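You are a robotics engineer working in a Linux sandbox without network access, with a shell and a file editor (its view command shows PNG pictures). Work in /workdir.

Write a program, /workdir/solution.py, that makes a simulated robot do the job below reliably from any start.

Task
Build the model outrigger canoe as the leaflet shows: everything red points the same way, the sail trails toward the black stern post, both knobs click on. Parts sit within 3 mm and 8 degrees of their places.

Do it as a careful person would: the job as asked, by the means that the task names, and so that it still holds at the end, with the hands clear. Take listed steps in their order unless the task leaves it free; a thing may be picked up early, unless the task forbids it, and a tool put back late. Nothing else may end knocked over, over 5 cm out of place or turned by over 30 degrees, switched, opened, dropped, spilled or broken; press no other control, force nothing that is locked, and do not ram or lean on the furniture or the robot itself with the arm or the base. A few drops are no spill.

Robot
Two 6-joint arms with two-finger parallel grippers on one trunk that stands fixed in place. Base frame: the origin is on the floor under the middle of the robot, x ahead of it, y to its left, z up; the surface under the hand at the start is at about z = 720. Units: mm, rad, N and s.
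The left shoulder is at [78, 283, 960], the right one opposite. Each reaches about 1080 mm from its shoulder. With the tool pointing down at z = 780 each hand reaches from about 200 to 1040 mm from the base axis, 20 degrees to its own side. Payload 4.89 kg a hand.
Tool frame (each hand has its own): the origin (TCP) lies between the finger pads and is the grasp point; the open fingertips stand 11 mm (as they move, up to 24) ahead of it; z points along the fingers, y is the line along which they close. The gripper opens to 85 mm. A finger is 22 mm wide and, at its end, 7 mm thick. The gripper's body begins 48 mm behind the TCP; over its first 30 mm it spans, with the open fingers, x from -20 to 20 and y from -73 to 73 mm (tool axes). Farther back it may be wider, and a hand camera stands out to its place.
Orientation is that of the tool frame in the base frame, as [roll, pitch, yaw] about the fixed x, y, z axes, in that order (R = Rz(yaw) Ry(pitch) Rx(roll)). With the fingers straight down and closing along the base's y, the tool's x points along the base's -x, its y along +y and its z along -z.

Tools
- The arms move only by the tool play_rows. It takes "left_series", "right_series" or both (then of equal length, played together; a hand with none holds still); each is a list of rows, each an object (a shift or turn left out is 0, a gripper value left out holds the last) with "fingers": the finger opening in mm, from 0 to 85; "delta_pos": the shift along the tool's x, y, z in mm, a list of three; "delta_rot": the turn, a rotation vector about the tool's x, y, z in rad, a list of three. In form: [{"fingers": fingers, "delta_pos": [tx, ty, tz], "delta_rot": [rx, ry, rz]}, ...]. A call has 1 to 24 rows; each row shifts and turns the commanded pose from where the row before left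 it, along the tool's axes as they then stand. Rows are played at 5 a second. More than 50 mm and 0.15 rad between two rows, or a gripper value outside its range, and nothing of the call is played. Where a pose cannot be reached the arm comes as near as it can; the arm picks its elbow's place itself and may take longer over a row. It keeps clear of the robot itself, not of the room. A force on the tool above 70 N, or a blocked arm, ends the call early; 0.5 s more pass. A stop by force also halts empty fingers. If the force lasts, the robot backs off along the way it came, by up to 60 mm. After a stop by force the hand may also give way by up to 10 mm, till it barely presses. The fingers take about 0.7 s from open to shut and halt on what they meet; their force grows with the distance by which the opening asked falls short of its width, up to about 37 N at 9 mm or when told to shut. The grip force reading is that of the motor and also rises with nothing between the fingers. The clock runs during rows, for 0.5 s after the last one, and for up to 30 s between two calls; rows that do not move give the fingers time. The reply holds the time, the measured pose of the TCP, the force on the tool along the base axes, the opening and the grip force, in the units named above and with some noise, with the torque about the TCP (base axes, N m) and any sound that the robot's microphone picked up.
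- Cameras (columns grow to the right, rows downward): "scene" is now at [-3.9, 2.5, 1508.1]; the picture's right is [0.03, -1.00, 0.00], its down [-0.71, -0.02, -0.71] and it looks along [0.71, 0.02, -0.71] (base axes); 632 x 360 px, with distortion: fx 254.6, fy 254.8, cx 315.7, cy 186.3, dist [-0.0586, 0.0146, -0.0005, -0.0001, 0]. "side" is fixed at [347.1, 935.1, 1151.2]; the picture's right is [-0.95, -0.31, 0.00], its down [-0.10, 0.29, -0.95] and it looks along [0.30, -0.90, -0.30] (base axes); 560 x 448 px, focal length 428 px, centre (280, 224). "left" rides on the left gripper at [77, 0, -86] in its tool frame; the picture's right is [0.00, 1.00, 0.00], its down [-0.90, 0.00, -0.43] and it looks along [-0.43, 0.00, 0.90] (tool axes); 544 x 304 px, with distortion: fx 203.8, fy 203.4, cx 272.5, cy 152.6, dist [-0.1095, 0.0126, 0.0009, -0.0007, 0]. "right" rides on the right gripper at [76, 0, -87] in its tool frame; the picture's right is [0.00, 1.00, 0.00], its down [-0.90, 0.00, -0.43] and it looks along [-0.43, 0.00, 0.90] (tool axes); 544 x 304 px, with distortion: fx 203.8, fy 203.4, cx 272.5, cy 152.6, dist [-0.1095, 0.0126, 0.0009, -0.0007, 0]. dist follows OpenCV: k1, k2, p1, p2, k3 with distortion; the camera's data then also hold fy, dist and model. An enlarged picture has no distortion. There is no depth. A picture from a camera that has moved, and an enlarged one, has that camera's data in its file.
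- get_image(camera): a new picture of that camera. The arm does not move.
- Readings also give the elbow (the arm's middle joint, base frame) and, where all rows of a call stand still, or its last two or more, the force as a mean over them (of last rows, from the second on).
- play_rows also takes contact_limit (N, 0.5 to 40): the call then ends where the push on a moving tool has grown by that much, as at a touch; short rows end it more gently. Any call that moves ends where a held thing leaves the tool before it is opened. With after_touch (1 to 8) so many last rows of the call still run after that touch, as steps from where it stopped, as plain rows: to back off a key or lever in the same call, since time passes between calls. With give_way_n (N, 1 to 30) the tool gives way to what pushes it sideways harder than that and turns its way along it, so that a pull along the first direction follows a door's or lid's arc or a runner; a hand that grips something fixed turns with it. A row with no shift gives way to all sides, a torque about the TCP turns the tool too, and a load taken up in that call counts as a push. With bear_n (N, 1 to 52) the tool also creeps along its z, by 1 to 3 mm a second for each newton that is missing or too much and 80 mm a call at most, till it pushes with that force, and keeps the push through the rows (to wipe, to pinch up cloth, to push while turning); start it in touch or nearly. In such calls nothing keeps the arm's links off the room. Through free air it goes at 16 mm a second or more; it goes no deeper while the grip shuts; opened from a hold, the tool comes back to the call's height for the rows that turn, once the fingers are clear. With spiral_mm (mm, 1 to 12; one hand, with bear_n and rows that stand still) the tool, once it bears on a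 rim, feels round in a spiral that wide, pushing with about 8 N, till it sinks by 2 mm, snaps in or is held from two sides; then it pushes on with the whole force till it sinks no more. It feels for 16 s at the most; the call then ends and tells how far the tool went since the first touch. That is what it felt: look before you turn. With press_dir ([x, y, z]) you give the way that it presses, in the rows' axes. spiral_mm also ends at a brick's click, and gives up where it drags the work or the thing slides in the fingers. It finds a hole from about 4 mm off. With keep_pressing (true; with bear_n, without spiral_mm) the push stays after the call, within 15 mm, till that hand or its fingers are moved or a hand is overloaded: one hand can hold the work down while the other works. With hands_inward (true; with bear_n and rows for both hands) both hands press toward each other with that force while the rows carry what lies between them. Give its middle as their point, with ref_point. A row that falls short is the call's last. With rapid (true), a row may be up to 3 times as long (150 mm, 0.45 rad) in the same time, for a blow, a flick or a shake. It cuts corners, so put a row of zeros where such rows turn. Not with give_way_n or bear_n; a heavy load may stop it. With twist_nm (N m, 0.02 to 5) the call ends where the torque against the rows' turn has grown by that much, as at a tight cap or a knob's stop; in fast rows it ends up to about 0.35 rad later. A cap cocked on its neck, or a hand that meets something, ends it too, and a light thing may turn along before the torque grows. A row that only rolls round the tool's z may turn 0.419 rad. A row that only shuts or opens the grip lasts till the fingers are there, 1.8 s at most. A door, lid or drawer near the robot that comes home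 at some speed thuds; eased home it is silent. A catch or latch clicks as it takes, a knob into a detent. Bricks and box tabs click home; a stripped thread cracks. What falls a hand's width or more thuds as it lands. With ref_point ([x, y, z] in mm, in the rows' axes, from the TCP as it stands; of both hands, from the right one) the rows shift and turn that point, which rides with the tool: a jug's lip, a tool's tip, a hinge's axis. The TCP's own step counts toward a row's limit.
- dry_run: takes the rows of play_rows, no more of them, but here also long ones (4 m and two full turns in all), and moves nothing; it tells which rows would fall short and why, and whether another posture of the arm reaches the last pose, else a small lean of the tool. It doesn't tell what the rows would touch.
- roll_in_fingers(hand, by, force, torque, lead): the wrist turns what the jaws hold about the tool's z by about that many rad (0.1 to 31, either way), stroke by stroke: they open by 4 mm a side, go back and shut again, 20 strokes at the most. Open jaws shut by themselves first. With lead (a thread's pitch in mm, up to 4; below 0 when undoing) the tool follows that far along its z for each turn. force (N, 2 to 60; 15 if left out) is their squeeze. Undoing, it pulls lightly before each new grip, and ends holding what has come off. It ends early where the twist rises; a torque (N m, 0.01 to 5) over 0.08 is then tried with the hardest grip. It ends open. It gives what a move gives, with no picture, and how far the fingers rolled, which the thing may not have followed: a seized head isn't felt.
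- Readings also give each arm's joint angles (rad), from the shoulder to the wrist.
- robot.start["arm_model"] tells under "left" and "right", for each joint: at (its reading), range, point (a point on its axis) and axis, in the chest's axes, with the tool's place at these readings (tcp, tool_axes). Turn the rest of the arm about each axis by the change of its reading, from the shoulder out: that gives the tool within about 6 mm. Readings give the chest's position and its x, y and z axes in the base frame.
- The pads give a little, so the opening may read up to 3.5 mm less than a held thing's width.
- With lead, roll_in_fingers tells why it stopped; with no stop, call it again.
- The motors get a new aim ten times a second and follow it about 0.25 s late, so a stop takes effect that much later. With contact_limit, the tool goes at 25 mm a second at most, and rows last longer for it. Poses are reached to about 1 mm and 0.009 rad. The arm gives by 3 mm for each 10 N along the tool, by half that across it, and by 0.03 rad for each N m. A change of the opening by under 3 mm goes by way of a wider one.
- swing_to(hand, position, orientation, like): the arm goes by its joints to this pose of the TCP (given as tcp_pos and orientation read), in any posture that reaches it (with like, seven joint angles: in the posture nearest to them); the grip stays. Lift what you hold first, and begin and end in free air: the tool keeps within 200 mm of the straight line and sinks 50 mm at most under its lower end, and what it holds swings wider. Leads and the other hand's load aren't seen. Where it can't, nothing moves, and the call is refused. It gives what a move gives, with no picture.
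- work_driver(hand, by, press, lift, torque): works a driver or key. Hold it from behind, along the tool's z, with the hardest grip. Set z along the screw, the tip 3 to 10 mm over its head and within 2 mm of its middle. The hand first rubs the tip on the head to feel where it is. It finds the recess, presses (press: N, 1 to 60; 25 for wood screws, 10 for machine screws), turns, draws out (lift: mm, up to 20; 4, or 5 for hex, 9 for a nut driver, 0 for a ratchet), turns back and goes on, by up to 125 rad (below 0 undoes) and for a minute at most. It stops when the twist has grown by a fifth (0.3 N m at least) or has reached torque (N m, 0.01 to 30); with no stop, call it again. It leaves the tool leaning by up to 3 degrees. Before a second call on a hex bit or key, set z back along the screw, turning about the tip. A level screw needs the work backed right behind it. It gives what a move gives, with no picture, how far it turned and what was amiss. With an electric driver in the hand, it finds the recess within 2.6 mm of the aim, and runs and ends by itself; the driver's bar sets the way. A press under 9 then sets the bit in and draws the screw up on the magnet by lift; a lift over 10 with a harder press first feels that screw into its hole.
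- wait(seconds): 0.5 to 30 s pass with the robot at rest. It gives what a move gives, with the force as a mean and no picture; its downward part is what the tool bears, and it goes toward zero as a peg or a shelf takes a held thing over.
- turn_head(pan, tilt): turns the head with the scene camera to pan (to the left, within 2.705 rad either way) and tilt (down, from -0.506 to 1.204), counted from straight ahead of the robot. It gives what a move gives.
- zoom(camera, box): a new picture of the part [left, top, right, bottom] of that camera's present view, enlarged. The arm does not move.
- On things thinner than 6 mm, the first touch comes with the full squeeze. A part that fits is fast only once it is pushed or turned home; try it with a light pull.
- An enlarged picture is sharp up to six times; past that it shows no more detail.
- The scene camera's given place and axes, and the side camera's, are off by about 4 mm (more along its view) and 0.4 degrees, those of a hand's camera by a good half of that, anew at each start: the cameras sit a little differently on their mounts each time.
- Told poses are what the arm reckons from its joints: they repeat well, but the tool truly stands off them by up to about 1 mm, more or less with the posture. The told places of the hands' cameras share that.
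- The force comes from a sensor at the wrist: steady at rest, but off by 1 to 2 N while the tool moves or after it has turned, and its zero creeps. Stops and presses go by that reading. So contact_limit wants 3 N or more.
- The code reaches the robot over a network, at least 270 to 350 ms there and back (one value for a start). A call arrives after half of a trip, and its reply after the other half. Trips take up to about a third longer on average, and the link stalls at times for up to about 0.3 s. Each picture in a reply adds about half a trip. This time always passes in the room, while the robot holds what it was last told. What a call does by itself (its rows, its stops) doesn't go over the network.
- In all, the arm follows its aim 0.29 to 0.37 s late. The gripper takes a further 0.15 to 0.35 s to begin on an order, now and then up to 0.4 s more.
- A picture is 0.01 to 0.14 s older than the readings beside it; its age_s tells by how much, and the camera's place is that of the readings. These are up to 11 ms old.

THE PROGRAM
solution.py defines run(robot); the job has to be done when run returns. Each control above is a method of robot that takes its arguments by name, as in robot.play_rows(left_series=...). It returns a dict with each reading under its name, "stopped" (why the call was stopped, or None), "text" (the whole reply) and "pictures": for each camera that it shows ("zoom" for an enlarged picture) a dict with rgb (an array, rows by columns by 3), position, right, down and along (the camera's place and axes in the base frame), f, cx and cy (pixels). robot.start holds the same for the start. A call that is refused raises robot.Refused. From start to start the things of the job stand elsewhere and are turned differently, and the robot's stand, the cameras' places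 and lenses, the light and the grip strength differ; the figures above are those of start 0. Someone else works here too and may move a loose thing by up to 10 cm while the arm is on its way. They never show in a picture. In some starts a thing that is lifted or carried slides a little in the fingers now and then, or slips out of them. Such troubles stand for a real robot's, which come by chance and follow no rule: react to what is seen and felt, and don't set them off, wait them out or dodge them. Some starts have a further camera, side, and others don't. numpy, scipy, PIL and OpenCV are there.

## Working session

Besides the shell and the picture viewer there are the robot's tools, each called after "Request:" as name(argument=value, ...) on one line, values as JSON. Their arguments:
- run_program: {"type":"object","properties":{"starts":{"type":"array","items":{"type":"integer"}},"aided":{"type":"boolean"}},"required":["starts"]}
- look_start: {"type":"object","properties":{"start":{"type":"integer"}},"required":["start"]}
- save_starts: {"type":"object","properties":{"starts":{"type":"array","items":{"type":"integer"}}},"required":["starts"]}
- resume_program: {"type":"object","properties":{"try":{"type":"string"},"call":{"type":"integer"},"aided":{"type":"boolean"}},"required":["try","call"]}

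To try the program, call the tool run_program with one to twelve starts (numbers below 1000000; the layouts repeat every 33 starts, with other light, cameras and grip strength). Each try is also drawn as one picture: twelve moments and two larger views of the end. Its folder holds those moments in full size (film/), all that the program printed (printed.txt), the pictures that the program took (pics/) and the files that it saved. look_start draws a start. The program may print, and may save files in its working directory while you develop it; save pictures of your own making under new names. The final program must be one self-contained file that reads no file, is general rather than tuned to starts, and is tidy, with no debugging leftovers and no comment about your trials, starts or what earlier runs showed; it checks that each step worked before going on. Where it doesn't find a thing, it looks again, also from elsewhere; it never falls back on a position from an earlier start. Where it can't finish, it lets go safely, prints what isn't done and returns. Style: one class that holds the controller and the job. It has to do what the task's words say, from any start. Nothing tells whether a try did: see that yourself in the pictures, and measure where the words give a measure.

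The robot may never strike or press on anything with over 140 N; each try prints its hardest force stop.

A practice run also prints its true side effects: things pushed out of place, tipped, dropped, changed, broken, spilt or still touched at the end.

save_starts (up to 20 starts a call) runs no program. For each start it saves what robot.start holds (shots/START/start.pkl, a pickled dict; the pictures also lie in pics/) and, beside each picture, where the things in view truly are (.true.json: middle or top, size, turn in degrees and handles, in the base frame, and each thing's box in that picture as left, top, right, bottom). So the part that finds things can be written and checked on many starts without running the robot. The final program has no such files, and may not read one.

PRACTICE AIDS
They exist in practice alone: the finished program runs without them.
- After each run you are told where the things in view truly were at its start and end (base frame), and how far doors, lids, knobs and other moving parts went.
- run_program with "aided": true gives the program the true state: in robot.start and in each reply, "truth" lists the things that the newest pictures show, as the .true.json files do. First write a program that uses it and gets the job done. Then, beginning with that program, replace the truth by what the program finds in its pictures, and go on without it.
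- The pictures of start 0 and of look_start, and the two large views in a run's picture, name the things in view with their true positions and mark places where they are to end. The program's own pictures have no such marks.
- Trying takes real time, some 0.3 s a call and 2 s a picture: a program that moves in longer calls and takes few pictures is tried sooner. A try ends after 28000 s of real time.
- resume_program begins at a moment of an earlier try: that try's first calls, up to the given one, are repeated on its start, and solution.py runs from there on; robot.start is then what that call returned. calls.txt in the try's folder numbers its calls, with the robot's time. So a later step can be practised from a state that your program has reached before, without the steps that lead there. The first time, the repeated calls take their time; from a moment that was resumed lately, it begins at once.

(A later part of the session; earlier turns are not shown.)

View /workdir/runs/033_start182/film.png

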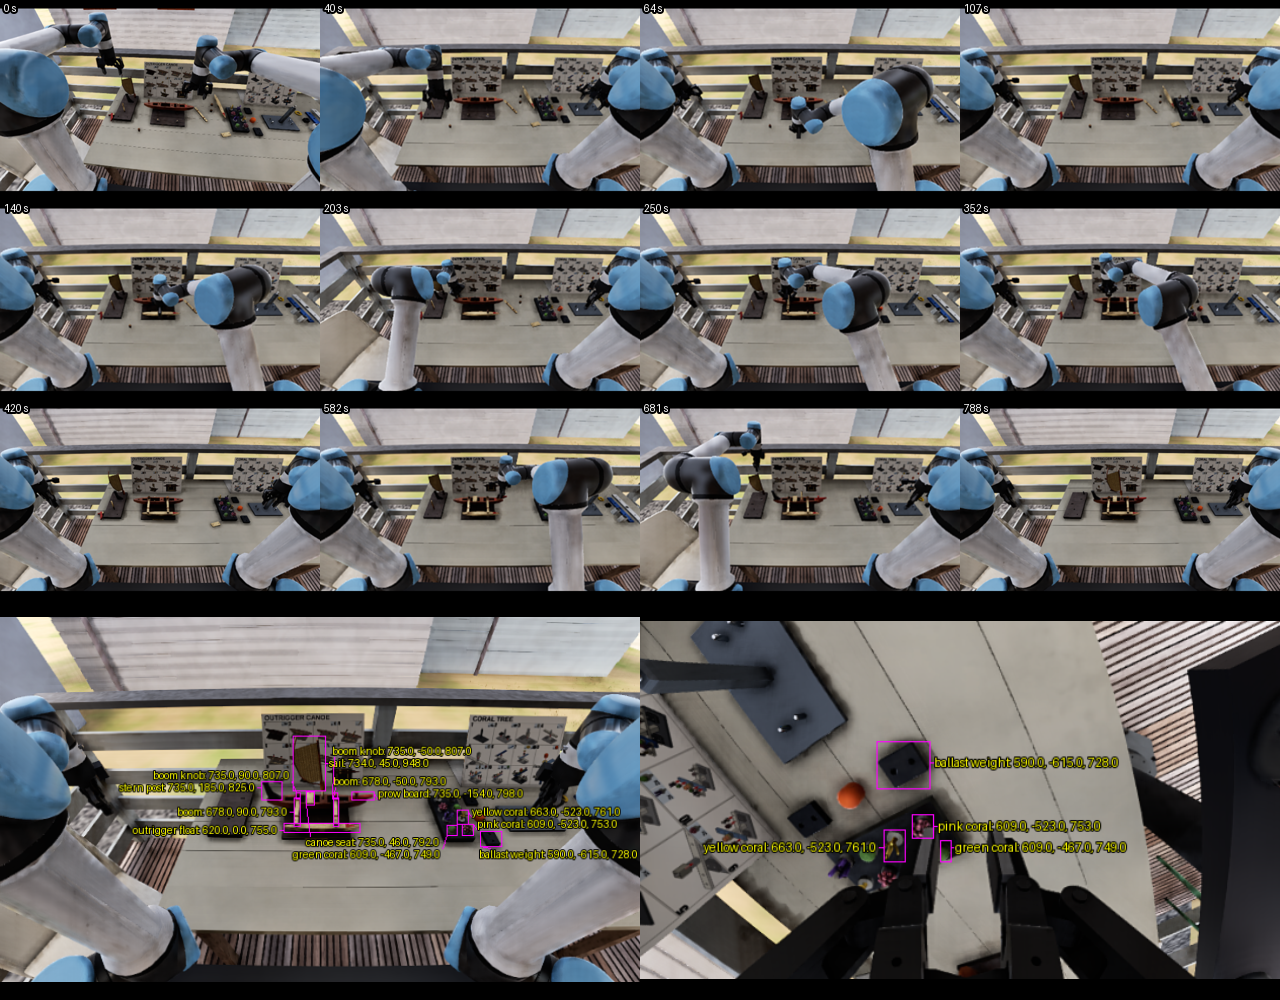

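```bash
cd /workdir && cmp solution.py runs/033_start202/solution.py && echo "same as tried"; for d in runs/033_start*; do echo "== $d"; tail -n 14 $d/printed.txt | cut -c1-170; done
```

```text
same as tried
== runs/033_start175
the canoe is built
== runs/033_start176
the canoe is built
== runs/033_start177
the canoe is built
== runs/033_start178
the canoe is built
== runs/033_start179
the canoe is built
== runs/033_start180
the canoe is built
== runs/033_start181
the right hand was stopped in row 2 (right hand): the held thing left the tool; the commanded pose is now the measured one
the seat has slipped
the canoe is built
== runs/033_start182
the seat has slipped
the right hand was stopped in row 1 (right hand): the held thing left the tool; the commanded pose is now the measured one
the canoe is built
== runs/033_start184
the canoe is built
== runs/033_start186
the canoe is built
== runs/033_start197
the canoe is built
== runs/033_start202
the canoe is built
```

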